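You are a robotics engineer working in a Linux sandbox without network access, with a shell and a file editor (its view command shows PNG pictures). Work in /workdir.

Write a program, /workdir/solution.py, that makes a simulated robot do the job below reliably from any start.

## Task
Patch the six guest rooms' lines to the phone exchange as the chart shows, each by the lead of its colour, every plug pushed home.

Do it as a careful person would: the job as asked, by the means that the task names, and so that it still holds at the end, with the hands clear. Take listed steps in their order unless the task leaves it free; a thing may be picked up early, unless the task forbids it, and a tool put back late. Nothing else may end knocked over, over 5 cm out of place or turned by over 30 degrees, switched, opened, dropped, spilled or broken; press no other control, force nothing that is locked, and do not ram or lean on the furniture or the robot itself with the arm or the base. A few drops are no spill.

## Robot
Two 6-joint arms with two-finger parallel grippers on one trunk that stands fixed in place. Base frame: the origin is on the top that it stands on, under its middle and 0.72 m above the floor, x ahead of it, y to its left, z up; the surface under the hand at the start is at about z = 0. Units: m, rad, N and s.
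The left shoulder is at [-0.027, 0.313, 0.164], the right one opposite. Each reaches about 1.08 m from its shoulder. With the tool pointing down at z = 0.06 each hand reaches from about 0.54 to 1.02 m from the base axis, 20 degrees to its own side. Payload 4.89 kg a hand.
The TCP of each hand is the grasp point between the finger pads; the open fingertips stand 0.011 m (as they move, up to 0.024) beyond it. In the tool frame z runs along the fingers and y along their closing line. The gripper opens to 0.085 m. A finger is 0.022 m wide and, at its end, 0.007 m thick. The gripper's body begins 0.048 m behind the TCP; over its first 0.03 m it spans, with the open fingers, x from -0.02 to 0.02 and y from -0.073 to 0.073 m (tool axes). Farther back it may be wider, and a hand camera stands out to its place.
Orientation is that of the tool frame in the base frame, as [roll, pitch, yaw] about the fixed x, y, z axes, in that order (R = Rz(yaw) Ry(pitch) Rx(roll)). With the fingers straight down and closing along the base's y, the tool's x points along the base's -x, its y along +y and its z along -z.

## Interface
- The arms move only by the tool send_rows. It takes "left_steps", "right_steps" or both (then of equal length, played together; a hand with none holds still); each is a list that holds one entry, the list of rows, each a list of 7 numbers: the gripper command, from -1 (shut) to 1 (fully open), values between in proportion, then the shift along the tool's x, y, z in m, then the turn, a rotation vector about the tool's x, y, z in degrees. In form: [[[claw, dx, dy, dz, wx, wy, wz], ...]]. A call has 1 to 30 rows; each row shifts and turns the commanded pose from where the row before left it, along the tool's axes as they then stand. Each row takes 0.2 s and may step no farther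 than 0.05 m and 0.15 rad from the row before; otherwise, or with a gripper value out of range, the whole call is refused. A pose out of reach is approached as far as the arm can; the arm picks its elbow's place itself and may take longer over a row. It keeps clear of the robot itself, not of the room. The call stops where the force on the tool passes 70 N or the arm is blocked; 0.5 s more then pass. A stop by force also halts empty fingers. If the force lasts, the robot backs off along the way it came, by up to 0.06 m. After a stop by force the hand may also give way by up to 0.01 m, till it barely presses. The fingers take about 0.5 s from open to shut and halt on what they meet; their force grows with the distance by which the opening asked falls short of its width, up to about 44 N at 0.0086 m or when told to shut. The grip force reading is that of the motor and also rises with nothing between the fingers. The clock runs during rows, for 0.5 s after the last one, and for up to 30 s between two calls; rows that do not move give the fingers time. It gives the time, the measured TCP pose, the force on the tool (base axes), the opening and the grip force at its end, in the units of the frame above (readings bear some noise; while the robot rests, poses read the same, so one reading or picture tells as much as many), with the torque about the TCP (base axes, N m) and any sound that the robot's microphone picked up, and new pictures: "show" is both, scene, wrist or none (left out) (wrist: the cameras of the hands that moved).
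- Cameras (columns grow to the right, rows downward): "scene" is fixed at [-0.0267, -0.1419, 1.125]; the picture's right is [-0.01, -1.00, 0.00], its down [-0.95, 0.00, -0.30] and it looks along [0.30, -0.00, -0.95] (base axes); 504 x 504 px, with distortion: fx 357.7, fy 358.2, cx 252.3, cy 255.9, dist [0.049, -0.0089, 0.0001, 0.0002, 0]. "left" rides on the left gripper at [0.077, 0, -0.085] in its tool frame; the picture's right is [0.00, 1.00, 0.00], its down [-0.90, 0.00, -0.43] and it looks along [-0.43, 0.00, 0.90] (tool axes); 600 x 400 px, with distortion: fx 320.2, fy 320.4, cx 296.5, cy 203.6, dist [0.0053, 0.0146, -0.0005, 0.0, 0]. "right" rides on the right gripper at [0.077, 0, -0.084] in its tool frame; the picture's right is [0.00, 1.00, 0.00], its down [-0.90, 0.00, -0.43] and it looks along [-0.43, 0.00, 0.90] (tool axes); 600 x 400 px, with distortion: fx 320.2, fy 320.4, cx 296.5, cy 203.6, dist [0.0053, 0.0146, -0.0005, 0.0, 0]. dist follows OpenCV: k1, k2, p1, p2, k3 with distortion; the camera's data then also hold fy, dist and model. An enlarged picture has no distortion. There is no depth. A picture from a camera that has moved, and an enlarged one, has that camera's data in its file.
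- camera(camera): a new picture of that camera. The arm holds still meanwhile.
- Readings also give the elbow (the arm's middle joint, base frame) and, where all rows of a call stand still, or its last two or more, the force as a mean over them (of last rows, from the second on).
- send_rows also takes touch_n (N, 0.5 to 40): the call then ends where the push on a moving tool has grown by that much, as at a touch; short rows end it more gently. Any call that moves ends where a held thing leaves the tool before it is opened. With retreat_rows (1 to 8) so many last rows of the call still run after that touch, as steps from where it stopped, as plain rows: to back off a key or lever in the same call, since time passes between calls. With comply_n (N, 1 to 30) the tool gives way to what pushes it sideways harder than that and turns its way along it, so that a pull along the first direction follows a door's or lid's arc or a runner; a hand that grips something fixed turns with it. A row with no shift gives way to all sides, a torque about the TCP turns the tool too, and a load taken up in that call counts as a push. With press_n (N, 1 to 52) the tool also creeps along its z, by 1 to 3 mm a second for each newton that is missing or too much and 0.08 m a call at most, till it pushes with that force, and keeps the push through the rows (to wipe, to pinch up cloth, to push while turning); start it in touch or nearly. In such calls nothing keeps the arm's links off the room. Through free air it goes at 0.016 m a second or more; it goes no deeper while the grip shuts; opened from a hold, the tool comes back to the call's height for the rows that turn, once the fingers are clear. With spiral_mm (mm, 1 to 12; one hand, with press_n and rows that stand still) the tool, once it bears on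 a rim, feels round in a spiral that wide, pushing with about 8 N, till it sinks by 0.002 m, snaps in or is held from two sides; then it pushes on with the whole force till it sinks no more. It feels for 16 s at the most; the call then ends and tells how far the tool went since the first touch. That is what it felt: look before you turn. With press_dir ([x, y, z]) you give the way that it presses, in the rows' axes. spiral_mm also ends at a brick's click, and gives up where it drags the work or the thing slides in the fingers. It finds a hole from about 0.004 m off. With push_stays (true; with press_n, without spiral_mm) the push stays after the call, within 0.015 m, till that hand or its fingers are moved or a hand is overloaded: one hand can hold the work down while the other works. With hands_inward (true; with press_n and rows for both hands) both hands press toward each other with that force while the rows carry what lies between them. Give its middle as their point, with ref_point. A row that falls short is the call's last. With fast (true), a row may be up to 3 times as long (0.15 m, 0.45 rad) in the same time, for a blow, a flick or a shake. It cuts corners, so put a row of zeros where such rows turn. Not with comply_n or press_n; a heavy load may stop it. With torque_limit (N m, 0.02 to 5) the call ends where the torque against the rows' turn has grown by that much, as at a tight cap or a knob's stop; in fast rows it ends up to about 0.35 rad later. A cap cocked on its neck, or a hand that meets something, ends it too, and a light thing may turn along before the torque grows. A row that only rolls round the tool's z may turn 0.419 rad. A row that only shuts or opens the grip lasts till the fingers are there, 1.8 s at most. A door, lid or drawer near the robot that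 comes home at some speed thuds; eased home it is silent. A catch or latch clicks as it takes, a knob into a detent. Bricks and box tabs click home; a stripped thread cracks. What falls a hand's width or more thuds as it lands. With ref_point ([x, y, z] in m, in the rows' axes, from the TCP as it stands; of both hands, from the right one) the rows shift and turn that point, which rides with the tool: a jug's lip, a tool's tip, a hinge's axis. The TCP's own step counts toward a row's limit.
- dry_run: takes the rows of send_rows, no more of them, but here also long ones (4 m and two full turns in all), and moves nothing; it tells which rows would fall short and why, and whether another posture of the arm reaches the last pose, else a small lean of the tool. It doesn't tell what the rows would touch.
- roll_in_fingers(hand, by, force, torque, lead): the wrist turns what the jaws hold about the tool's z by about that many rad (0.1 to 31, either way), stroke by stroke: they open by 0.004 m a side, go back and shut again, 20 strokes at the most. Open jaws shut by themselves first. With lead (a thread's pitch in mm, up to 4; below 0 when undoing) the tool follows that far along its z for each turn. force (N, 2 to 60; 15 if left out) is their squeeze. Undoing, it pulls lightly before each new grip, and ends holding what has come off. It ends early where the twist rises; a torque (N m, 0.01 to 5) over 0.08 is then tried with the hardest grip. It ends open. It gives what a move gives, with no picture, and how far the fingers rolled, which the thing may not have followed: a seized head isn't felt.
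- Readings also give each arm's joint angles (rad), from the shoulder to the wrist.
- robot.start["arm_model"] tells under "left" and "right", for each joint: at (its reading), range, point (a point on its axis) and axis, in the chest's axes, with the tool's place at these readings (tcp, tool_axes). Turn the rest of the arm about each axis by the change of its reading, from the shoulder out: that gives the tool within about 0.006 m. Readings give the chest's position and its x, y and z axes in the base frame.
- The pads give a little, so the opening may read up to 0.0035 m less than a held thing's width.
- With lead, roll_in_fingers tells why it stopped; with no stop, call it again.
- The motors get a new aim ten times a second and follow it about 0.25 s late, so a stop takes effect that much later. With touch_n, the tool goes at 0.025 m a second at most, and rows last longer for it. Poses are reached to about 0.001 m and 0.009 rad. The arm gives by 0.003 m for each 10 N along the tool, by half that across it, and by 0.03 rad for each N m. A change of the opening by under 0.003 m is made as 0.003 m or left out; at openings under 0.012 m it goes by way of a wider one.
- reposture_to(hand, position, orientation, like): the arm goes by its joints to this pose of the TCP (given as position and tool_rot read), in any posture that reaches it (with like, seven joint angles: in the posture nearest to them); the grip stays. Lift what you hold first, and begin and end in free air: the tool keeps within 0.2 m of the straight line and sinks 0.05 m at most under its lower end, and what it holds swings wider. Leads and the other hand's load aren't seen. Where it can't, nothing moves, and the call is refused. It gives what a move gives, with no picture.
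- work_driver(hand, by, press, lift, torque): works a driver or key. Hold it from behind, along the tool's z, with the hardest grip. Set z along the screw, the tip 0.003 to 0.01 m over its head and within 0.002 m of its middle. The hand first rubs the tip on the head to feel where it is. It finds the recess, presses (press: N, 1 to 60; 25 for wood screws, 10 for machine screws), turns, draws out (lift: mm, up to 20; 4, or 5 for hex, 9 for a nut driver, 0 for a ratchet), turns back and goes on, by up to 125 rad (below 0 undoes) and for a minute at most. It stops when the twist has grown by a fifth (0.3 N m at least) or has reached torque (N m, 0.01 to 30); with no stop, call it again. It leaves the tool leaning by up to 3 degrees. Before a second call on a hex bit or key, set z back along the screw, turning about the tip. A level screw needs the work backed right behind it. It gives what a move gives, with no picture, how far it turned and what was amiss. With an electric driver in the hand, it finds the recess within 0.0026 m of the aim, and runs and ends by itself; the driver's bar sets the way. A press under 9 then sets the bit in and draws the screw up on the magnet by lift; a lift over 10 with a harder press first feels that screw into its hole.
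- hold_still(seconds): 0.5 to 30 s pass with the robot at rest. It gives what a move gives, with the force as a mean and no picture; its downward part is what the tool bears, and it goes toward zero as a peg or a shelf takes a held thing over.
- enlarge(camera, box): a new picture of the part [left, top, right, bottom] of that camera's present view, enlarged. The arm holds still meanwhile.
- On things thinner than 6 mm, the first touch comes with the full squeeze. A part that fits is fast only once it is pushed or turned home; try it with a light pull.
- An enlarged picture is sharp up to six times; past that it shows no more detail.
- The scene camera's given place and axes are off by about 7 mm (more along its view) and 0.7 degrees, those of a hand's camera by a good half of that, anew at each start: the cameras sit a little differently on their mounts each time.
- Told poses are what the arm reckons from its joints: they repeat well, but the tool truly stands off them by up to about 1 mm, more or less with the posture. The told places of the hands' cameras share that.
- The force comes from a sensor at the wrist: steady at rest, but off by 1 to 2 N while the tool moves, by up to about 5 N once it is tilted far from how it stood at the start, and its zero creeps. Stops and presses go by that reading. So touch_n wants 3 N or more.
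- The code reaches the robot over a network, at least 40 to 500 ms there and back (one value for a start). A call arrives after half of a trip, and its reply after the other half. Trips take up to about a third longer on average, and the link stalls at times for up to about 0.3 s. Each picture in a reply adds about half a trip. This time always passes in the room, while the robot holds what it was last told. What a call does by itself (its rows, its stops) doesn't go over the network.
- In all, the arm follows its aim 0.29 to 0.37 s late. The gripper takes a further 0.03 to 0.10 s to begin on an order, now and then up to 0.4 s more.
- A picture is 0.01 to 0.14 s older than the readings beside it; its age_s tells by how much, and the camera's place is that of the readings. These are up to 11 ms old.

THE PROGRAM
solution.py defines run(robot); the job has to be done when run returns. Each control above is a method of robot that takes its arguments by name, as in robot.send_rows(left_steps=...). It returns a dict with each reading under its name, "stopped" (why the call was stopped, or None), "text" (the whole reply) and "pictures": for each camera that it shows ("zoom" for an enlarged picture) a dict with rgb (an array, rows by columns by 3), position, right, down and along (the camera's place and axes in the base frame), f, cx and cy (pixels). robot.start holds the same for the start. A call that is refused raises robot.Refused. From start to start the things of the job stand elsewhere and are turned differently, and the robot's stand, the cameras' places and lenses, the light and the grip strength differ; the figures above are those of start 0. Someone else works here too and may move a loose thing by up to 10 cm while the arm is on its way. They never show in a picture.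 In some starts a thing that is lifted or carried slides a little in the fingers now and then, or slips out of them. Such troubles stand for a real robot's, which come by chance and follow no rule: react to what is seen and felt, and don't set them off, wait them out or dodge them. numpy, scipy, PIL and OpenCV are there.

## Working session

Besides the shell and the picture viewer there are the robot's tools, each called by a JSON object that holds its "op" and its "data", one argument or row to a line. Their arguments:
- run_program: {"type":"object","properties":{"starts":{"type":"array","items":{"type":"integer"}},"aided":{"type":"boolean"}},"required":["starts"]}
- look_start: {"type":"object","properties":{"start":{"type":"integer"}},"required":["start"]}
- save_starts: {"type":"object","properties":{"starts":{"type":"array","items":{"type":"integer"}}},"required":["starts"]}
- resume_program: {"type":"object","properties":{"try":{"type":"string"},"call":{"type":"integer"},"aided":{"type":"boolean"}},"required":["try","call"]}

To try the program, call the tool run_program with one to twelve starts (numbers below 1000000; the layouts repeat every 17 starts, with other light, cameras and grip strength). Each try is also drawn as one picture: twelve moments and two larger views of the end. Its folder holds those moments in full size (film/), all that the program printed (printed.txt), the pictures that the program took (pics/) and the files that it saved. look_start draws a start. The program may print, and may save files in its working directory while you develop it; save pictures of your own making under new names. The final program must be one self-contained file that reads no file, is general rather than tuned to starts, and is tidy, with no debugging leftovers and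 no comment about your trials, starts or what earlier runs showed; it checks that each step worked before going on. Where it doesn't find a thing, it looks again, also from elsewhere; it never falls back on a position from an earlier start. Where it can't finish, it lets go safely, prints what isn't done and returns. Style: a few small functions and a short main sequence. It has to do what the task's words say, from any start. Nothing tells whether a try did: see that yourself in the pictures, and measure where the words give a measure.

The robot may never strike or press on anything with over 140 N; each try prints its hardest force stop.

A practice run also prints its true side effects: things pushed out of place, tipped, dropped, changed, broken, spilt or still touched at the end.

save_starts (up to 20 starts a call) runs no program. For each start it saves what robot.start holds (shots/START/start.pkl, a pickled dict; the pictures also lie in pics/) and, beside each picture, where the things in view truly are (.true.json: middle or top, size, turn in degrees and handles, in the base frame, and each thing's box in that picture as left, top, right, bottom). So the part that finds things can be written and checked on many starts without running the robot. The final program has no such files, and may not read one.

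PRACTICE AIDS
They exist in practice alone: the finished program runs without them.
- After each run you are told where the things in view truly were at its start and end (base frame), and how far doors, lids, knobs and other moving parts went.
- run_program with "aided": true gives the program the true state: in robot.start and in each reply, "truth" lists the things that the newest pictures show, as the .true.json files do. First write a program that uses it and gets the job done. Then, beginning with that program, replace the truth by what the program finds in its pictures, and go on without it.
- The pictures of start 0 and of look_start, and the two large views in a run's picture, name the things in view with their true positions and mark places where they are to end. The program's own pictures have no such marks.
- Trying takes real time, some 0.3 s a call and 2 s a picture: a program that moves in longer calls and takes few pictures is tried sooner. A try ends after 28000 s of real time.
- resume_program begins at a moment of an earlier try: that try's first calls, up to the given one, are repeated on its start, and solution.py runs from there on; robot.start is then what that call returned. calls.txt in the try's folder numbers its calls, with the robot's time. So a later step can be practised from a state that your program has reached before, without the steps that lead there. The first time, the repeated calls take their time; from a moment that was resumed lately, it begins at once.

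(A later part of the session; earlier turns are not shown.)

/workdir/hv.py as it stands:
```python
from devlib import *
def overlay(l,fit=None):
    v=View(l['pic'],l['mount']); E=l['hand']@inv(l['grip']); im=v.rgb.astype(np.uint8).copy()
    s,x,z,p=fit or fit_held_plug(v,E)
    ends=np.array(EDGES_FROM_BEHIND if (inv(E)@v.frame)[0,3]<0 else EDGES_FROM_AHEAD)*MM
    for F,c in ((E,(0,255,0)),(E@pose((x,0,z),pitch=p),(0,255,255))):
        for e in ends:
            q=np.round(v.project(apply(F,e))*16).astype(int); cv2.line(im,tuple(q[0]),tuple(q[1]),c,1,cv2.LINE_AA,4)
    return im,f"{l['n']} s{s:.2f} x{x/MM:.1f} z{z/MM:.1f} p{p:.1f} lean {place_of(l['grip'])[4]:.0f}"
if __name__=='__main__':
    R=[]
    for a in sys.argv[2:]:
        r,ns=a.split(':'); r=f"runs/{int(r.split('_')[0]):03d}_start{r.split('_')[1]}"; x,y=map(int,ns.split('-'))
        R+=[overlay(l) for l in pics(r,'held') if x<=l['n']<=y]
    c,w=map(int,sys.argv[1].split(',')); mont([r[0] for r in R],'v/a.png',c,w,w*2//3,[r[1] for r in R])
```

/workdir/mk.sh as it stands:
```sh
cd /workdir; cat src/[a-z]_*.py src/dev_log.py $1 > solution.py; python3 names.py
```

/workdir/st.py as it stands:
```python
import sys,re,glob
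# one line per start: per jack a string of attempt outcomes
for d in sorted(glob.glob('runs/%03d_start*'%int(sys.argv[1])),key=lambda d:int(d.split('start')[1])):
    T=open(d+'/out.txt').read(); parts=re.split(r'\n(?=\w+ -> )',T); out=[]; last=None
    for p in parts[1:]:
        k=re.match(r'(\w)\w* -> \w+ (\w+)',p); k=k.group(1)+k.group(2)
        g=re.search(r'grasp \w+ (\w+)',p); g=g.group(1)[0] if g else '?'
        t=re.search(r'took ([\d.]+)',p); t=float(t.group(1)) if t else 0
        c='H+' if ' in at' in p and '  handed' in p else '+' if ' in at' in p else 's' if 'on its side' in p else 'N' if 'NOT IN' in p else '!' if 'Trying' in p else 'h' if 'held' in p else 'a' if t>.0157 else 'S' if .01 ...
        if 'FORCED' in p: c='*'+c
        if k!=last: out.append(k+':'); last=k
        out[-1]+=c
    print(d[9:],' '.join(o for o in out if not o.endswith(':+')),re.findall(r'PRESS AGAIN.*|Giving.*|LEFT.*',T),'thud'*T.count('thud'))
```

View /workdir/v/a.png

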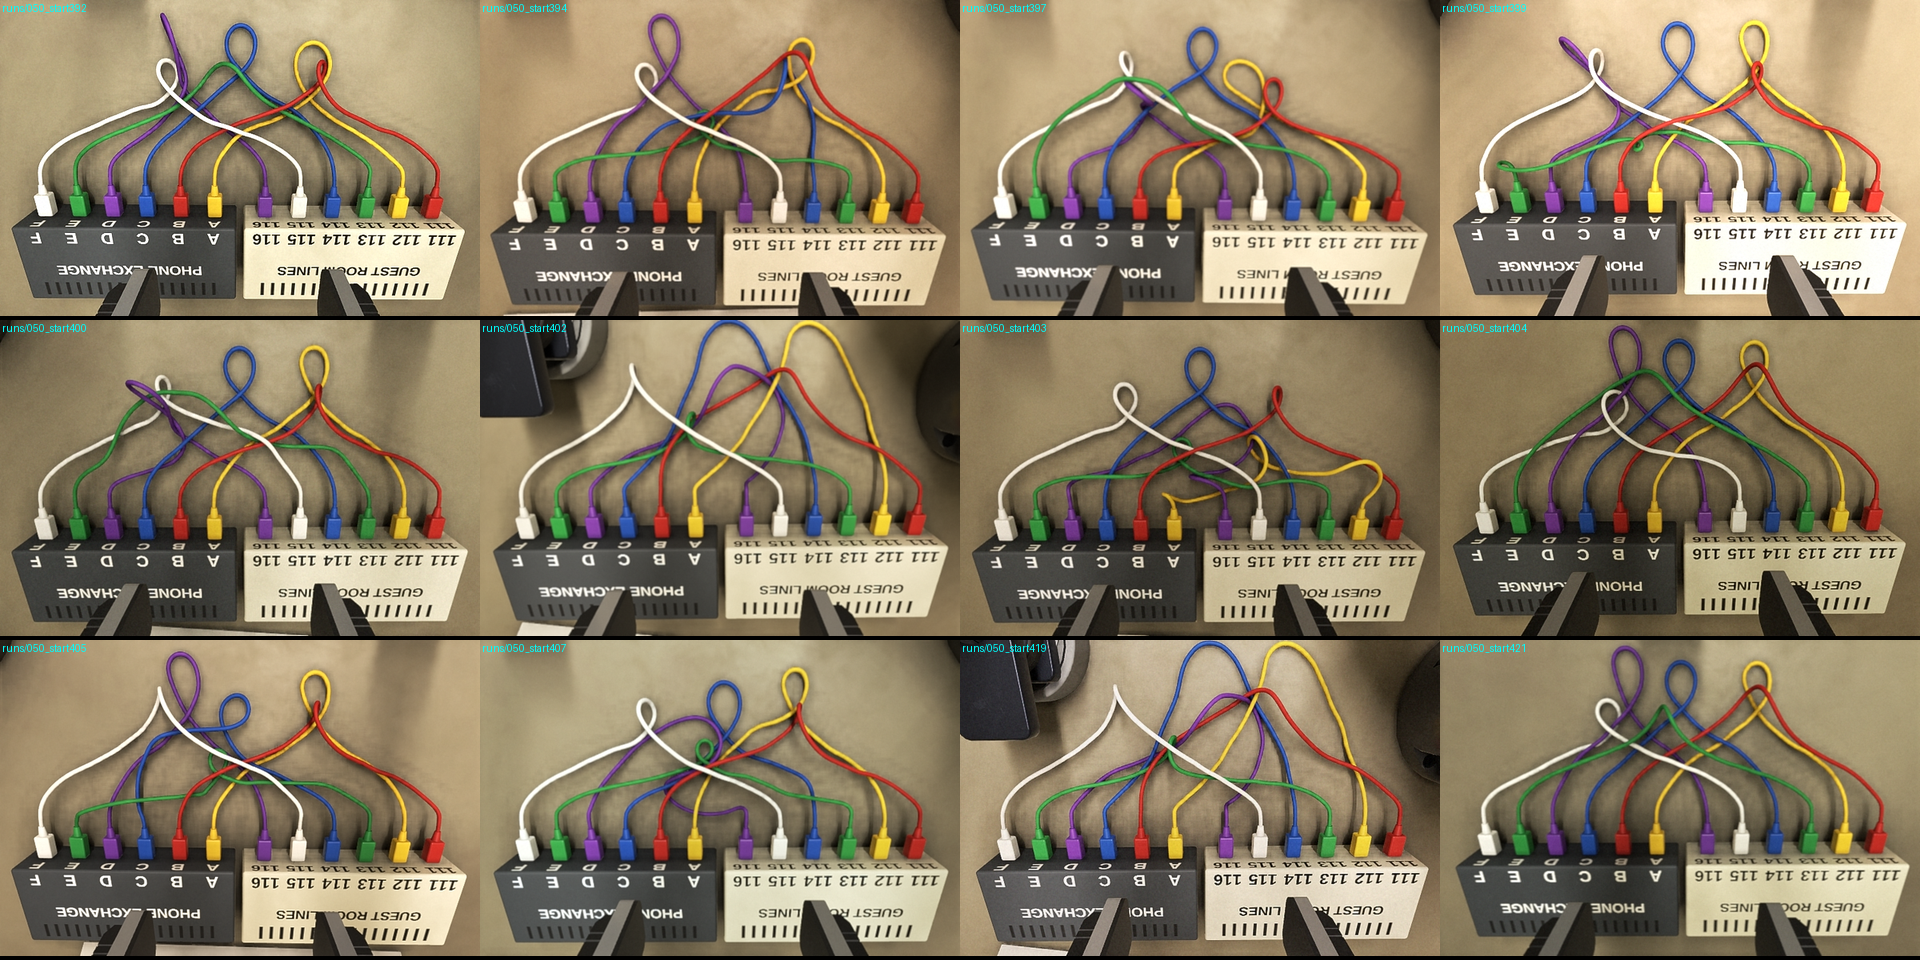

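```bash
cd /workdir && sh mk.sh
```

```text
unused meddle
```

{"op": "run_program", "data": {
  "starts": [425,426,427,429,430,432,433,435,437,439,440,454]
}}

```text
start 425: the program ran to its end; ended at 989 s after 634 calls; force stops 0; side effects: none; picture: runs/051_start425/film.png
truly, at the start (base frame, m): red patch lead middle [0.367, -0.47, 0.003]; red phone plug middle [0.491, -0.455, 0.007], turned -94.0 degrees; red phone plug middle [0.489, -0.489, 0.007], turned -94.0 degrees; yellow patch lead middle [0.204, 0.278, 0.003]; yellow phone plug middle [0.317, 0.334, 0.007], turned -72.0 degrees; yellow phone plug middle [0.327, 0.301, 0.007], turned -72.0 degrees; green patch lead middle [0.234, -0.487, 0.003]; green phone plug middle [0.343, -0.423, 0.007], turned -72.0 degrees; green phone plug middle [0.356, -0.455, 0.007], turned -67.0 degrees; blue patch lead middle [0.371, 0.198, 0.003]; blue phone plug middle [0.475, 0.265, 0.007], turned -58.0 degrees; blue phone plug middle [0.493, 0.236, 0.007], turned -58.0 degrees; white patch lead middle [0.22, -0.561, 0.004]; white phone plug middle [0.338, -0.614, 0.007], turned -122.0 degrees; white phone plug middle [0.314, -0.639, 0.007], turned -116.0 degrees; purple patch lead middle [0.186, 0.111, 0.003]
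truly, at the end (base frame, m): red patch lead middle [0.206, -0.078, 0.023]; red phone plug middle [0.294, -0.213, 0.03], turned -90.0 degrees; red phone plug middle [0.294, 0.057, 0.03], turned -90.0 degrees; yellow patch lead middle [0.196, -0.078, 0.014]; yellow phone plug middle [0.294, -0.177, 0.03], turned -90.0 degrees; yellow phone plug middle [0.294, 0.021, 0.03], turned -90.0 degrees; green patch lead middle [0.23, -0.167, 0.025]; green phone plug middle [0.294, -0.015, 0.03], turned -90.0 degrees; green phone plug middle [0.294, -0.321, 0.03], turned -91.0 degrees; blue patch lead middle [0.196, -0.15, 0.012]; blue phone plug middle [0.294, -0.249, 0.03], turned -91.0 degrees; blue phone plug middle [0.294, -0.051, 0.03], turned -90.0 degrees; white patch lead middle [0.199, -0.224, 0.02]; white phone plug middle [0.294, -0.357, 0.03], turned -91.0 degrees; white phone plug middle [0.294, -0.087, 0.03], turned -90.0 degrees; purple patch lead middle [0.204, -0.219, 0.019]

start 426: the program ran to its end; ended at 1070 s after 635 calls; force stops 0; side effects: none; picture: runs/051_start426/film.png
truly, at the start (base frame, m): red patch lead middle [0.341, -0.225, 0.003]; red phone plug middle [0.465, -0.242, 0.007], turned -105.0 degrees; red phone plug middle [0.456, -0.274, 0.007], turned -105.0 degrees; yellow patch lead middle [0.385, 0.519, 0.007]; yellow phone plug middle [0.509, 0.521, 0.007], turned -95.0 degrees; yellow phone plug middle [0.505, 0.487, 0.007], turned -95.0 degrees; green patch lead middle [0.36, -0.156, 0.003]; green phone plug middle [0.481, -0.121, 0.007], turned -82.0 degrees; green phone plug middle [0.486, -0.155, 0.007], turned -82.0 degrees; blue patch lead middle [0.295, 0.534, 0.003]; blue phone plug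 middle [0.421, 0.519, 0.007], turned -100.0 degrees; blue phone plug middle [0.411, 0.491, 0.007], turned -100.0 degrees; white patch lead middle [0.189, -0.312, 0.003]; white phone plug middle [0.311, -0.342, 0.007], turned -112.0 degrees; white phone plug middle [0.299, -0.374, 0.007], turned -112.0 degrees; purple patch lead middle [0.283, 0.461, 0.003]
truly, at the end (base frame, m): red patch lead middle [0.209, 0.171, 0.024]; red phone plug middle [0.294, 0.037, 0.03], turned -91.0 degrees; red phone plug middle [0.295, 0.307, 0.03], turned -90.0 degrees; yellow patch lead middle [0.203, 0.169, 0.015]; yellow phone plug middle [0.294, 0.073, 0.03], turned -91.0 degrees; yellow phone plug middle [0.295, 0.271, 0.03], turned -89.0 degrees; green patch lead middle [0.209, 0.082, 0.021]; green phone plug middle [0.294, -0.071, 0.03], turned -90.0 degrees; green phone plug middle [0.295, 0.235, 0.03], turned -90.0 degrees; blue patch lead middle [0.195, 0.101, 0.014]; blue phone plug middle [0.294, 0.001, 0.03], turned -90.0 degrees; blue phone plug middle [0.295, 0.199, 0.03], turned -89.0 degrees; white patch lead middle [0.209, 0.028, 0.021]; white phone plug middle [0.294, -0.107, 0.03], turned -91.0 degrees; white phone plug middle [0.294, 0.163, 0.029], turned -90.0 degrees; purple patch lead middle [0.195, 0.043, 0.015]

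start 427: the program ran to its end; ended at 910 s after 556 calls; force stops 0; side effects: none; picture: runs/051_start427/film.png
truly, at the start (base frame, m): red patch lead middle [0.343, -0.238, 0.003]; red phone plug middle [0.463, -0.274, 0.007], turned -115.0 degrees; red phone plug middle [0.449, -0.305, 0.007], turned -115.0 degrees; yellow patch lead middle [0.399, 0.466, 0.003]; yellow phone plug middle [0.517, 0.489, 0.007], turned -75.0 degrees; yellow phone plug middle [0.526, 0.456, 0.007], turned -75.0 degrees; green patch lead middle [0.363, -0.203, 0.005]; green phone plug middle [0.474, -0.161, 0.007], turned -124.0 degrees; green phone plug middle [0.455, -0.189, 0.007], turned -124.0 degrees; blue patch lead middle [0.33, 0.385, 0.003]; blue phone plug middle [0.438, 0.434, 0.007], turned -57.0 degrees; blue phone plug middle [0.456, 0.405, 0.007], turned -57.0 degrees; white patch lead middle [0.235, -0.326, 0.003]; white phone plug middle [0.357, -0.359, 0.007], turned -113.0 degrees; white phone plug middle [0.344, -0.39, 0.007], turned -113.0 degrees; purple patch lead middle [0.258, 0.333, 0.003]
truly, at the end (base frame, m): red patch lead middle [0.206, 0.115, 0.022]; red phone plug middle [0.294, -0.013, 0.03], turned -90.0 degrees; red phone plug middle [0.295, 0.257, 0.03], turned -90.0 degrees; yellow patch lead middle [0.196, 0.124, 0.013]; yellow phone plug middle [0.294, 0.023, 0.03], turned -90.0 degrees; yellow phone plug middle [0.295, 0.221, 0.03], turned -90.0 degrees; green patch lead middle [0.242, 0.023, 0.034]; green phone plug middle [0.294, -0.121, 0.03], turned -90.0 degrees; green phone plug middle [0.295, 0.185, 0.03], turned -90.0 degrees; blue patch lead middle [0.196, 0.047, 0.011]; blue phone plug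 middle [0.294, -0.049, 0.03], turned -90.0 degrees; blue phone plug middle [0.294, 0.149, 0.03], turned -90.0 degrees; white patch lead middle [0.212, -0.022, 0.018]; white phone plug middle [0.294, -0.157, 0.03], turned -91.0 degrees; white phone plug middle [0.294, 0.113, 0.03], turned -90.0 degrees; purple patch lead middle [0.189, -0.004, 0.012]

start 429: the program ran to its end; ended at 905 s after 577 calls; force stops 0; side effects: none; picture: runs/051_start429/film.png
truly, at the start (base frame, m): red patch lead middle [0.401, -0.49, 0.003]; red phone plug middle [0.525, -0.479, 0.007], turned -121.0 degrees; red phone plug middle [0.508, -0.508, 0.007], turned -121.0 degrees; yellow patch lead middle [0.375, 0.269, 0.003]; yellow phone plug middle [0.494, 0.279, 0.007], turned -79.0 degrees; yellow phone plug middle [0.501, 0.246, 0.007], turned -80.0 degrees; green patch lead middle [0.261, -0.39, 0.003]; green phone plug middle [0.377, -0.439, 0.007], turned -121.0 degrees; green phone plug middle [0.36, -0.468, 0.007], turned -121.0 degrees; blue patch lead middle [0.243, 0.2, 0.004]; blue phone plug middle [0.365, 0.243, 0.007], turned -79.0 degrees; blue phone plug middle [0.363, 0.209, 0.007], turned -74.0 degrees; white patch lead middle [0.182, -0.699, 0.003]; white phone plug middle [0.269, -0.608, 0.007], turned -51.0 degrees; white phone plug middle [0.29, -0.635, 0.007], turned -51.0 degrees; purple patch lead middle [0.152, 0.159, 0.004]
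truly, at the end (base frame, m): red patch lead middle [0.214, -0.076, 0.022]; red phone plug middle [0.294, -0.213, 0.03], turned -91.0 degrees; red phone plug middle [0.294, 0.057, 0.03], turned -90.0 degrees; yellow patch lead middle [0.197, -0.08, 0.012]; yellow phone plug middle [0.294, -0.177, 0.03], turned -90.0 degrees; yellow phone plug middle [0.294, 0.021, 0.03], turned -89.0 degrees; green patch lead middle [0.221, -0.177, 0.023]; green phone plug middle [0.294, -0.321, 0.03], turned -90.0 degrees; green phone plug middle [0.294, -0.015, 0.03], turned -90.0 degrees; blue patch lead middle [0.199, -0.152, 0.017]; blue phone plug middle [0.294, -0.249, 0.03], turned -90.0 degrees; blue phone plug middle [0.294, -0.051, 0.03], turned -89.0 degrees; white patch lead middle [0.211, -0.221, 0.02]; white phone plug middle [0.294, -0.357, 0.03], turned -91.0 degrees; white phone plug middle [0.294, -0.087, 0.03], turned -90.0 degrees; purple patch lead middle [0.199, -0.191, 0.015]

start 430: the simulator could not run this start; take another

start 432: the program ran to its end; ended at 861 s after 559 calls; force stops 0; side effects: none; picture: runs/051_start432/film.png
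truly, at the start (base frame, m): red patch lead middle [0.294, -0.518, 0.003]; red phone plug middle [0.417, -0.494, 0.007], turned -86.0 degrees; red phone plug middle [0.42, -0.528, 0.007], turned -86.0 degrees; yellow patch lead middle [0.4, 0.229, 0.003]; yellow phone plug middle [0.525, 0.221, 0.007], turned -102.0 degrees; yellow phone plug middle [0.518, 0.188, 0.007], turned -102.0 degrees; green patch lead middle [0.358, -0.4, 0.003]; green phone plug middle [0.481, -0.367, 0.007], turned -101.0 degrees; green phone plug middle [0.474, -0.4, 0.007], turned -101.0 degrees; blue patch lead middle [0.164, 0.188, 0.003]; blue phone plug middle [0.278, 0.242, 0.007], turned -72.0 degrees; blue phone plug middle [0.288, 0.209, 0.007], turned -72.0 degrees; white patch lead middle [0.196, -0.591, 0.003]; white phone plug middle [0.322, -0.588, 0.007], turned -96.0 degrees; white phone plug middle [0.318, -0.622, 0.007], turned -96.0 degrees; purple patch lead middle [0.312, 0.172, 0.003]
truly, at the end (base frame, m): red patch lead middle [0.199, -0.089, 0.021]; red phone plug middle [0.294, -0.213, 0.03], turned -90.0 degrees; red phone plug middle [0.294, 0.057, 0.03], turned -90.0 degrees; yellow patch lead middle [0.195, -0.078, 0.014]; yellow phone plug middle [0.294, -0.177, 0.03], turned -90.0 degrees; yellow phone plug middle [0.294, 0.021, 0.03], turned -89.0 degrees; green patch lead middle [0.217, -0.169, 0.026]; green phone plug middle [0.294, -0.321, 0.03], turned -91.0 degrees; green phone plug middle [0.294, -0.015, 0.03], turned -90.0 degrees; blue patch lead middle [0.197, -0.15, 0.013]; blue phone plug middle [0.294, -0.249, 0.03], turned -90.0 degrees; blue phone plug middle [0.294, -0.051, 0.03], turned -90.0 degrees; white patch lead middle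 [0.211, -0.221, 0.019]; white phone plug middle [0.294, -0.357, 0.03], turned -90.0 degrees; white phone plug middle [0.294, -0.087, 0.03], turned -90.0 degrees; purple patch lead middle [0.194, -0.2, 0.013]

start 433: the program ran to its end; ended at 1359 s after 652 calls; force stops 0; side effects: none; picture: runs/051_start433/film.png
truly, at the start (base frame, m): red patch lead middle [0.239, -0.545, 0.003]; red phone plug middle [0.356, -0.498, 0.007], turned -76.0 degrees; red phone plug middle [0.364, -0.531, 0.007], turned -76.0 degrees; yellow patch lead middle [0.21, 0.264, 0.003]; yellow phone plug middle [0.319, 0.327, 0.007], turned -68.0 degrees; yellow phone plug middle [0.332, 0.295, 0.007], turned -68.0 degrees; green patch lead middle [0.407, -0.377, 0.003]; green phone plug middle [0.515, -0.327, 0.007], turned -115.0 degrees; green phone plug middle [0.501, -0.357, 0.007], turned -115.0 degrees; blue phone plug middle [0.258, 0.237, 0.007], turned -58.0 degrees; blue phone plug middle [0.259, 0.212, 0.007], turned -51.0 degrees; white patch lead middle [0.424, -0.519, 0.005]; white phone plug middle [0.527, -0.449, 0.007], turned -63.0 degrees; white phone plug middle [0.542, -0.48, 0.007], turned -63.0 degrees; purple patch lead middle [0.233, 0.126, 0.003]; purple phone plug middle [0.354, 0.158, 0.007], turned -80.0 degrees
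truly, at the end (base frame, m): red patch lead middle [0.209, -0.08, 0.024]; red phone plug middle [0.294, -0.213, 0.03], turned -90.0 degrees; red phone plug middle [0.294, 0.057, 0.03], turned -90.0 degrees; yellow patch lead middle [0.198, -0.079, 0.012]; yellow phone plug middle [0.294, -0.177, 0.03], turned -90.0 degrees; yellow phone plug middle [0.294, 0.021, 0.03], turned -89.0 degrees; green patch lead middle [0.246, -0.183, 0.03]; green phone plug middle [0.294, -0.015, 0.03], turned -90.0 degrees; green phone plug middle [0.294, -0.321, 0.03], turned -89.0 degrees; blue patch lead middle [0.198, -0.15, 0.011]; blue phone plug middle [0.294, -0.249, 0.03], turned -90.0 degrees; blue phone plug middle [0.294, -0.051, 0.03], turned -89.0 degrees; white patch lead middle [0.209, -0.224, 0.021]; white phone plug middle [0.294, -0.357, 0.03], turned -91.0 degrees; white phone plug middle [0.294, -0.087, 0.03], turned -89.0 degrees; purple patch lead middle [0.202, -0.217, 0.019]

start 435: the program ran to its end; ended at 1000 s after 602 calls; force stops 0; side effects: none; picture: runs/051_start435/film.png
truly, at the start (base frame, m): red patch lead middle [0.36, -0.26, 0.003]; red phone plug middle [0.471, -0.197, 0.007], turned -81.0 degrees; red phone plug middle [0.477, -0.231, 0.007], turned -81.0 degrees; yellow patch lead middle [0.388, 0.511, 0.003]; yellow phone plug middle [0.498, 0.451, 0.007], turned -127.0 degrees; yellow phone plug middle [0.478, 0.423, 0.007], turned -127.0 degrees; green patch lead middle [0.194, -0.2, 0.003]; green phone plug middle [0.319, -0.211, 0.007], turned -103.0 degrees; green phone plug middle [0.312, -0.244, 0.007], turned -103.0 degrees; blue patch lead middle [0.28, 0.461, 0.003]; blue phone plug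 middle [0.405, 0.448, 0.007], turned -103.0 degrees; blue phone plug middle [0.397, 0.415, 0.007], turned -103.0 degrees; white patch lead middle [0.258, -0.489, 0.003]; white phone plug middle [0.365, -0.423, 0.007], turned -66.0 degrees; white phone plug middle [0.379, -0.454, 0.007], turned -66.0 degrees; purple patch lead middle [0.17, 0.283, 0.003]
truly, at the end (base frame, m): red patch lead middle [0.204, 0.111, 0.021]; red phone plug middle [0.294, -0.013, 0.03], turned -91.0 degrees; red phone plug middle [0.294, 0.257, 0.03], turned -89.0 degrees; yellow patch lead middle [0.196, 0.123, 0.013]; yellow phone plug middle [0.294, 0.023, 0.03], turned -90.0 degrees; yellow phone plug middle [0.295, 0.221, 0.03], turned -90.0 degrees; green patch lead middle [0.228, 0.032, 0.025]; green phone plug middle [0.294, 0.185, 0.03], turned -89.0 degrees; green phone plug middle [0.294, -0.121, 0.03], turned -91.0 degrees; blue patch lead middle [0.198, 0.052, 0.011]; blue phone plug middle [0.294, -0.049, 0.03], turned -90.0 degrees; blue phone plug middle [0.294, 0.149, 0.03], turned -89.0 degrees; white patch lead middle [0.21, -0.023, 0.02]; white phone plug middle [0.294, -0.157, 0.03], turned -91.0 degrees; white phone plug middle [0.294, 0.113, 0.029], turned -90.0 degrees; purple patch lead middle [0.216, 0.015, 0.023]

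start 437: the program ran to its end; ended at 1228 s after 620 calls; force stops 0; side effects: none; picture: runs/051_start437/film.png
truly, at the start (base frame, m): red patch lead middle [0.343, -0.278, 0.003]; red phone plug middle [0.453, -0.213, 0.007], turned -70.0 degrees; red phone plug middle [0.462, -0.247, 0.007], turned -63.0 degrees; yellow patch lead middle [0.433, 0.529, 0.003]; yellow phone plug middle [0.52, 0.494, 0.007], turned -69.0 degrees; yellow phone plug middle [0.532, 0.462, 0.007], turned -69.0 degrees; green patch lead middle [0.373, -0.102, 0.003]; green phone plug middle [0.496, -0.067, 0.007], turned -92.0 degrees; green phone plug middle [0.495, -0.101, 0.007], turned -92.0 degrees; white patch lead middle [0.257, -0.322, 0.004]; white phone plug middle [0.374, -0.276, 0.007], turned -77.0 degrees; white phone plug middle [0.381, -0.301, 0.007], turned -73.0 degrees; purple patch lead middle [0.328, 0.483, 0.003]; purple phone plug middle [0.455, 0.49, 0.007], turned -106.0 degrees; purple phone plug middle [0.446, 0.457, 0.007], turned -106.0 degrees; patch chart middle [0.563, 0.192, 0.133], turned -93.0 degrees
truly, at the end (base frame, m): red patch lead middle [0.205, 0.22, 0.024]; red phone plug middle [0.294, 0.087, 0.03], turned -91.0 degrees; red phone plug middle [0.295, 0.357, 0.03], turned -90.0 degrees; yellow patch lead middle [0.215, 0.207, 0.018]; yellow phone plug middle [0.295, 0.321, 0.03], turned -89.0 degrees; yellow phone plug middle [0.294, 0.123, 0.03], turned 90.0 degrees; green patch lead middle [0.232, 0.131, 0.023]; green phone plug middle [0.295, 0.285, 0.03], turned -89.0 degrees; green phone plug middle [0.294, -0.021, 0.03], turned -91.0 degrees; blue patch lead middle [0.194, 0.148, 0.015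]; blue phone plug middle [0.294, 0.051, 0.03], turned -91.0 degrees; blue phone plug middle [0.294, 0.249, 0.03], turned -89.0 degrees; white patch lead middle [0.194, 0.077, 0.019]; white phone plug middle [0.294, 0.213, 0.03], turned -90.0 degrees; white phone plug middle [0.294, -0.057, 0.03], turned -90.0 degrees; purple patch lead middle [0.219, 0.149, 0.023]

start 439: the program ran to its end; ended at 1161 s after 651 calls; force stops 0; side effects: none; picture: runs/051_start439/film.png
truly, at the start (base frame, m): red patch lead middle [0.35, -0.543, 0.003]; red phone plug middle [0.472, -0.521, 0.007], turned -83.0 degrees; red phone plug middle [0.476, -0.555, 0.007], turned -83.0 degrees; yellow patch lead middle [0.25, 0.28, 0.003]; yellow phone plug middle [0.374, 0.303, 0.007], turned -87.0 degrees; yellow phone plug middle [0.376, 0.269, 0.007], turned -87.0 degrees; green patch lead middle [0.357, -0.424, 0.003]; green phone plug middle [0.483, -0.421, 0.007], turned -96.0 degrees; green phone plug middle [0.479, -0.455, 0.007], turned -96.0 degrees; blue patch lead middle [0.354, 0.248, 0.003]; blue phone plug middle [0.475, 0.268, 0.007], turned -124.0 degrees; blue phone plug middle [0.456, 0.24, 0.007], turned -124.0 degrees; white patch lead middle [0.152, -0.654, 0.003]; white phone plug middle [0.258, -0.586, 0.007], turned -65.0 degrees; white phone plug middle [0.273, -0.617, 0.007], turned -65.0 degrees; purple patch lead middle [0.297, 0.146, 0.003]
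truly, at the end (base frame, m): red patch lead middle [0.208, -0.08, 0.021]; red phone plug middle [0.294, -0.213, 0.03], turned -90.0 degrees; red phone plug middle [0.294, 0.057, 0.03], turned -90.0 degrees; yellow patch lead middle [0.197, -0.078, 0.012]; yellow phone plug middle [0.294, -0.177, 0.03], turned -90.0 degrees; yellow phone plug middle [0.294, 0.021, 0.03], turned -89.0 degrees; green patch lead middle [0.236, -0.165, 0.024]; green phone plug middle [0.294, -0.015, 0.03], turned -90.0 degrees; green phone plug middle [0.294, -0.321, 0.03], turned -91.0 degrees; blue patch lead middle [0.204, -0.167, 0.017]; blue phone plug middle [0.294, -0.249, 0.03], turned -90.0 degrees; blue phone plug middle [0.294, -0.051, 0.03], turned -90.0 degrees; white patch lead middle [0.211, -0.221, 0.02]; white phone plug middle [0.294, -0.357, 0.03], turned -90.0 degrees; white phone plug middle [0.294, -0.087, 0.03], turned -90.0 degrees; purple patch lead middle [0.19, -0.203, 0.011]

start 440: the program ran to its end; ended at 1108 s after 574 calls; force stops 0; side effects: none; picture: runs/051_start440/film.png
truly, at the start (base frame, m): red patch lead middle [0.393, -0.266, 0.003]; red phone plug middle [0.508, -0.317, 0.007], turned -122.0 degrees; red phone plug middle [0.49, -0.346, 0.007], turned -122.0 degrees; yellow patch lead middle [0.256, 0.571, 0.003]; yellow phone plug middle [0.376, 0.534, 0.007], turned -115.0 degrees; yellow phone plug middle [0.362, 0.503, 0.007], turned -115.0 degrees; green patch lead middle [0.232, -0.163, 0.003]; green phone plug middle [0.339, -0.228, 0.007], turned -129.0 degrees; green phone plug middle [0.318, -0.255, 0.007], turned -129.0 degrees; blue patch lead middle [0.334, 0.366, 0.003]; blue phone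 plug middle [0.44, 0.434, 0.007], turned -65.0 degrees; blue phone plug middle [0.454, 0.404, 0.007], turned -65.0 degrees; white patch lead middle [0.24, -0.372, 0.003]; white phone plug middle [0.361, -0.407, 0.007], turned -114.0 degrees; white phone plug middle [0.347, -0.438, 0.007], turned -114.0 degrees; purple patch lead middle [0.325, 0.3, 0.003]
truly, at the end (base frame, m): red patch lead middle [0.206, 0.099, 0.018]; red phone plug middle [0.294, -0.013, 0.03], turned -91.0 degrees; red phone plug middle [0.294, 0.257, 0.03], turned -89.0 degrees; yellow patch lead middle [0.196, 0.123, 0.012]; yellow phone plug middle [0.294, 0.023, 0.03], turned -90.0 degrees; yellow phone plug middle [0.294, 0.221, 0.03], turned -89.0 degrees; green patch lead middle [0.232, 0.032, 0.024]; green phone plug middle [0.294, 0.185, 0.03], turned -89.0 degrees; green phone plug middle [0.294, -0.121, 0.03], turned -91.0 degrees; blue patch lead middle [0.196, 0.05, 0.012]; blue phone plug middle [0.294, -0.049, 0.03], turned -90.0 degrees; blue phone plug middle [0.294, 0.149, 0.03], turned -90.0 degrees; white patch lead middle [0.216, -0.018, 0.021]; white phone plug middle [0.294, -0.157, 0.03], turned -91.0 degrees; white phone plug middle [0.294, 0.113, 0.029], turned -90.0 degrees; purple patch lead middle [0.194, 0.005, 0.012]

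start 454: the program ran to its end; ended at 1911 s after 898 calls; force stops 0; side effects: none; picture: runs/051_start454/film.png
truly, at the start (base frame, m): red patch lead middle [0.343, -0.278, 0.003]; red phone plug middle [0.453, -0.213, 0.007], turned -70.0 degrees; red phone plug middle [0.462, -0.247, 0.007], turned -63.0 degrees; yellow patch lead middle [0.433, 0.529, 0.003]; yellow phone plug middle [0.52, 0.494, 0.007], turned -69.0 degrees; yellow phone plug middle [0.532, 0.462, 0.007], turned -69.0 degrees; green patch lead middle [0.373, -0.102, 0.003]; green phone plug middle [0.496, -0.067, 0.007], turned -92.0 degrees; green phone plug middle [0.495, -0.101, 0.007], turned -92.0 degrees; blue patch lead middle [0.171, 0.558, 0.003]; blue phone plug middle [0.296, 0.544, 0.007], turned -104.0 degrees; blue phone plug middle [0.288, 0.511, 0.007], turned -104.0 degrees; white patch lead middle [0.257, -0.322, 0.004]; white phone plug middle [0.374, -0.276, 0.007], turned -77.0 degrees; white phone plug middle [0.381, -0.301, 0.007], turned -73.0 degrees; purple patch lead middle [0.328, 0.483, 0.003]
truly, at the end (base frame, m): red patch lead middle [0.212, 0.221, 0.02]; red phone plug middle [0.294, 0.087, 0.03], turned -90.0 degrees; red phone plug middle [0.294, 0.357, 0.029], turned -90.0 degrees; yellow patch lead middle [0.254, 0.198, 0.02]; yellow phone plug middle [0.294, 0.32, 0.03], turned -88.0 degrees; yellow phone plug middle [0.294, 0.123, 0.03], turned 91.0 degrees; green patch lead middle [0.237, 0.132, 0.023]; green phone plug middle [0.295, 0.285, 0.03], turned -89.0 degrees; green phone plug middle [0.294, -0.021, 0.03], turned -91.0 degrees; blue patch lead middle [0.253, 0.161, 0.03]; blue phone plug middle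 [0.294, 0.051, 0.03], turned -90.0 degrees; blue phone plug middle [0.295, 0.249, 0.03], turned 90.0 degrees; white patch lead middle [0.21, 0.079, 0.017]; white phone plug middle [0.294, -0.057, 0.03], turned -91.0 degrees; white phone plug middle [0.294, 0.213, 0.03], turned -89.0 degrees; purple patch lead middle [0.19, 0.099, 0.011]
```

```bash
cd /workdir; cp final_v15.py solution.py; ls runs/051_start430 2>&1; tail -20 runs/051_start430/out.txt; python3 st.py 51; for s in 454 437; do python3 lg.py 51_$s; done
```

```text
ls: cannot access 'runs/051_start430': No such file or directory
start425 r111:P+ g113:s!R+ ['LEFT [] 634 988.9'] 
start426 pD:sH+ yA:P+ b114:C+ g113:C+ ['LEFT [] 635 1070.0'] 
start427  ['LEFT [] 556 910.1'] 
start429 b114:C+ ['LEFT [] 577 904.6'] 
start432  ['LEFT [] 559 861.4'] 
start433 b114:P+ rB:CsH+ r111:P+ ['LEFT [] 652 1358.5'] 
start435 pD:h+ r111:P+ ['LEFT [] 602 1000.2'] 
start437 yA:P+ p116:C+ pD:P+ ['LEFT [] 620 1227.3'] 
start439 g113:CR+ ['LEFT [] 651 1160.9'] 
start440  ['PRESS AGAIN room 115 0.010730831487731397', 'LEFT [] 574 1108.2'] 
start454 yA:PhPNsH+ p116:C+ pD:P+ b114:PhNsH+ bC:sH+ wF:C+ ['LEFT [] 898 1911.2'] 
== runs/051_start454
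yellow>112@241 | left direct 0.72 [209 340 7] [17 0 0] 0.02 | took 0.0152 33.9 | held 0.07 x -0.1 z -0.3 pitch 0.3 gap 0.0147 | mouth 0.0 0.0 | in at
yellow>A@266 | left pin 0.63 [189 281 7] [-60 -12 0] 0.018 | took 0.0115 34.0 | lay 1.4 0 [208 331 7] -40
yellow>A@285 | left direct 0.80 [204 334 7] [-35 0 0] 0.026 | took 0.0152 34.2 | held -0.01 x -1.1 z -0.8 pitch -17.0 gap 0.0152 | lay 1.4 0 [244 364 7] -15 TIPPED
yellow>A@306 | left pin 0.83 [197 334 7] [-11 0 0] 0.026 | took 0.008 33.9 | over 0.0184 [-4.9 3.1 4.2] | NOT HANDED | over 0.0173 [-2.6 3.5 5.4] | NOT HANDED | over 0.0168 [-3.2 3.7 4.2] | NOT HANDED | lay 5.4 0 [46 343 7] -21 TIPPED
yellow>A@362 | left direct 0.77 [41 345 7] [-45 0 0] 0.026 | took 0.0152 33.8 | held -0.00 x -2.5 z 4.3 pitch 23.0 gap 0.0147 | mouth 0.0 0.0 | NOT IN | lay 2.9 0 [110 518 7] 35 TIPPED
yellow>A@395 | left direct 0.82 [86 495 7] [23 0 0] 0.026 | took 0.0145 33.9 | T: the plug lies on its side.
yellow>A@407 | left pin 0.81 [116 503 7] [21 0 0] 0.026 | took 0.008 33.5 | over 0.0152 [-1.6 -0.3 1.7] | handed | held 0.67 x -1.4 z -0.5 pitch -1.3 gap 0.0147 | mouth 0.0 0.0 | in at
purple>116@444 | left cord 0.72 [99 316 3] [-10 0 0] 0.018 | took 0.0028 34.3 | lay 3.7 0 [74 299 7] -20
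purple>116@462 | left direct 0.89 [72 300 7] [-22 0 0] 0.02 | took 0.0152 34.1 | held 0.27 x 0.3 z 0.1 pitch -1.0 gap 0.0147 | mouth 0.0 0.0 | in at
purple>D@487 | left pin 0.83 [37 275 7] [30 12 0] 0.026 | took 0.0115 33.9 | lay 0.8 0 [48 315 7] 40
purple>D@503 | left direct 0.94 [46 313 7] [41 0 0] 0.026 | took 0.0147 34.1 | held 0.62 x -0.7 z -0.3 pitch 0.0 gap 0.0147 | mouth 0.0 0.0 | in at
blue>114@528 | left pin 0.75 [8 356 8] [-13 25 0] 0.018 | took 0.0115 33.9 | lay 0.4 0 [67 307 7] -23
blue>114@548 | left direct 0.87 [66 306 7] [-17 0 0] 0.026 | took 0.0147 33.5 | held -0.53 x 2.4 z -3.6 pitch -11.7 gap 0.0147 | lay 2.2 0 [109 293 7] -17 TIPPED
blue>114@567 | left direct 0.77 [109 295 7] [-7 0 0] 0.026 | took 0.02 33.2 | rock -22 0.0152 | held -0.00 x -1.6 z -0.2 pitch 12.7 gap 0.0147 | mouth 0.0 0.0 | NOT IN | lay 4.0 0 [167 317 7] 3 TIPPED
blue>114@605 | left direct 0.84 [139 328 7] [-7 0 0] 0.026 | took 0.014 33.7 | T: the plug lies on its side.
blue>114@617 | left pin 0.82 [171 324 7] [-6 0 0] 0.026 | took 0.008 33.5 | over 0.0147 [-0.3 0.7 1.1] | handed | held 0.35 x -3.4 z -0.7 pitch -2.4 gap 0.0147 | mouth 0.0 0.0 | in at
blue>C@654 | right direct 0.73 [-64 201 7] [86 0 0] 0.026 | took 0.014 34.0 | T: the plug lies on its side.
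blue>C@673 | right pin 0.77 [-63 233 7] [88 0 0] 0.026 | took 0.008 33.6 | over 0.0152 [-1.3 1.8 -1.2] | handed | held 0.66 x -2.5 z 0.4 pitch 0.3 gap 0.0147 | mouth 0.0 0.0 | in at
green>E@713 | right direct 0.94 [181 -251 7] [-2 0 0] 0.02 | took 0.0147 33.9 | held 0.56 x -1.1 z -0.1 pitch 0.3 gap 0.0147 | mouth 0.0 0.0 | in at
green>113@739 | right direct 0.94 [-44 -261 7] [-54 0 0] 0.026 | took 0.0152 34.2 | held 0.35 x -0.2 z -0.9 pitch 0.4 gap 0.0152 | mouth 0.0 0.0 | in at
white>F@766 | right cord 0.70 [31 -430 3] [13 0 0] 0.018 | took 0.0023 33.7 | lay 0.5 0 [39 -336 7] 53
white>F@782 | right direct 0.89 [38 -339 7] [45 0 0] 0.026 | took 0.0152 33.9 | held 0.57 x -3.1 z 0.0 pitch -3.9 gap 0.0147 | mouth 0.0 0.0 | in at
white>115@806 | right direct 0.92 [21 -438 7] [-17 0 0] 0.026 | took 0.0152 33.3 | held 0.21 x -0.5 z 0.5 pitch -1.0 gap 0.0147 | mouth 0.0 0.0 | in at
red>B@831 | right direct 0.93 [142 -364 7] [9 0 0] 0.02 | took 0.0147 33.6 | held 0.70 x -0.6 z -0.1 pitch 0.1 gap 0.0147 | mouth 0.0 0.0 | in at
red>111@856 | right direct 0.95 [-54 -303 7] [-54 0 0] 0.026 | took 0.0147 34.1 | held 0.31 x 0.5 z -0.2 pitch 0.4 gap 0.0147 | mouth 0.0 0.0 | in at | LEFT [] 898 1911.2
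== runs/051_start437
yellow>112@244 | left direct 0.74 [209 341 7] [19 0 0] 0.02 | took 0.0147 37.8 | held 0.28 x 0.1 z 0.0 pitch 0.3 gap 0.0147 | mouth 0.0 0.0 | in at
yellow>A@269 | left pin 0.86 [191 329 7] [-34 0 0] 0.018 | took 0.0115 37.7 | lay 1.3 0 [186 383 7] -14
yellow>A@285 | left direct 0.86 [183 383 7] [-17 0 0] 0.026 | took 0.0152 37.9 | held 0.98 x -0.7 z 0.2 pitch -3.1 gap 0.0147 | mouth 0.0 0.0 | in at
purple>116@310 | left cord 0.82 [110 315 3] [-13 0 0] 0.018 | took 0.0064 36.2 | lay 2.3 0 [132 289 7] -23
purple>116@326 | left direct 0.90 [132 292 7] [-19 0 0] 0.026 | took 0.0152 38.1 | held 0.51 x -0.1 z 0.0 pitch -1.3 gap 0.0147 | mouth 0.0 0.0 | in at
purple>D@351 | left pin 0.83 [18 272 7] [32 12 0] 0.018 | took 0.0115 37.6 | lay 0.6 0 [62 299 7] 32
purple>D@367 | left direct 0.90 [48 281 7] [32 0 0] 0.02 | took 0.0147 38.0 | held 0.86 x 0.1 z -0.2 pitch 1.4 gap 0.0147 | mouth 0.0 0.0 | in at
blue>114@392 | left direct 0.87 [-27 360 7] [-15 7 0] 0.026 | took 0.0152 38.2 | held 0.51 x 0.2 z 0.4 pitch 0.7 gap 0.0147 | mouth 0.0 0.0 | in at
blue>C@424 | left direct 0.90 [13 362 7] [51 0 0] 0.026 | took 0.0147 37.9 | held 0.84 x -0.8 z -0.7 pitch -3.0 gap 0.0147 | mouth 0.0 0.0 | in at
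green>E@449 | right direct 0.95 [182 -251 7] [-2 0 0] 0.02 | took 0.0147 37.5 | held 0.68 x -0.8 z -0.7 pitch 0.3 gap 0.0147 | mouth 0.0 0.0 | in at
green>113@475 | right direct 0.94 [-44 -261 7] [-54 0 0] 0.026 | took 0.0152 38.0 | held 0.43 x -0.2 z -0.5 pitch 0.6 gap 0.0152 | mouth 0.0 0.0 | in at
red>B@502 | right direct 0.94 [140 -366 7] [19 0 0] 0.02 | took 0.0147 38.0 | held 0.83 x -1.4 z -0.4 pitch 0.6 gap 0.0147 | mouth 0.0 0.0 | in at
red>111@527 | right direct 0.96 [50 -358 7] [-47 0 0] 0.026 | took 0.0152 37.9 | held 0.45 x 0.1 z -0.9 pitch -1.4 gap 0.0147 | mouth 0.0 0.0 | in at
white>F@552 | right direct 0.92 [63 -444 7] [-21 0 0] 0.026 | took 0.0147 38.3 | held 0.78 x -1.7 z -0.8 pitch 0.3 gap 0.0147 | mouth 0.0 0.0 | in at
white>115@576 | right direct 0.87 [-89 -120 7] [43 0 0] 0.026 | took 0.0152 37.7 | held 0.08 x 0.6 z -0.2 pitch 1.1 gap 0.0147 | mouth 0.0 0.0 | in at | LEFT [] 620 1227.3tail: cannot open 'runs/051_start430/out.txt' for reading: No such file or directory
```

```bash
cd /workdir && grep -A16 "call 362\|call 567" runs/051_start454/out.txt | cut -c1-150; grep -A6 "inspect room 115\|PRESS" runs/051_start440/out.txt | cut -c1-120; python3 hv.py 4,480 51_437:244-310 51_454:285-650
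```

```text
yellow -> exchange A  call 362 t 535.0
  grasp left direct score 0.77 [ 41. 345.   7.] [-45.   0.   0.] 0.026000000000000002 
  took 0.0152 33.8

  held -0.00 x -2.5 z 4.3 pitch 23.0 gap 0.0147 
    push -3.0 -> -3.1 [-1.2 -0.8  1. ] 
    push 6.0 -> 5.2 [-3.7  0.  -1.2] 
    push 11.0 -> 6.8 [-13.7  -2.2   0.2] 
  mouth 0.0 0.0
    push 20.0 -> 8.9 [-38.1  -2.5   2.8] 
    push 24.0 -> 15.3 [-27.   -3.2  -4.5] 
    push 28.0 -> 15.4 [-39.6  -3.8  -1.3] 
    push 15.4 -> 15.4 [-1.7 -0.7 -9.3] 
    push -3.0 -> -2.8 [-0.7  0.   1.1] 
  NOT IN
  lay 2.9 0 [110. 518.   7.] 35 TIPPED
yellow -> exchange A  call 395 t 646.9
--
blue -> room 114  call 567 t 1084.8
  grasp left direct score 0.77 [109. 295.   7.] [-7.  0.  0.] 0.026000000000000002 
  took 0.02 33.2
  rock -22 0.0152

  held -0.00 x -1.6 z -0.2 pitch 12.7 gap 0.0147 
    push -3.0 -> -3.4 [-0.4  0.4  0.4] 
    push 6.0 -> 4.6 [-4.8 -0.8  1.3] 
    push 11.0 -> 6.9 [-13.8  -1.6   3.3] 
  mouth 0.0 0.0
    push 20.0 -> 8.0 [-38.6   0.9  10.4] 
    push 24.0 -> 11.3 [-40.3   1.    4.6] 
    push 28.0 -> 18.1 [-28.3  -0.8  -0.8] 
    push 18.1 -> 18.2 [ 2.7 -3.9 -9.8] 
    push -3.0 -> -3.4 [ 0.  -0.3  0.3] 
  NOT IN
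  lay 4.0 0 [167. 317.   7.] 3 TIPPED
inspect room 115 white 0.79 -2.3 -1.0
inspect room 116 purple 0.85 0.5 -0.4
inspect exchange A yellow 0.76 0.6 1.0
inspect exchange B red 0.85 0.2 1.1
inspect exchange C blue 0.84 0.5 0.9
inspect exchange D purple 0.86 0.4 1.0
inspect exchange E green 0.85 0.5 0.7
--
PRESS AGAIN room 115 0.010730831487731397
    push 20.0 -> 10.9 [-30.4   0.2  10.6] 
    push 24.0 -> 11.7 [-37.1  -1.3   9.5] 
    push 28.0 -> 14.3 [-41.9  -0.9   8.9] 
    push 14.3 -> 13.9 [ 0.7  0.  -2.7] 
inspect room 112 yellow 0.78 -0.4 -0.5
inspect room 113 green 0.82 -0.2 -0.2
--
inspect room 115 white 0.77 -2.3 -0.3
inspect exchange B red 0.85 0.2 1.2
inspect exchange C blue 0.82 0.2 1.2
inspect exchange D purple 0.87 0.4 1.2
inspect exchange E green 0.84 0.5 1.1
LEFT [] 574 1108.2
```

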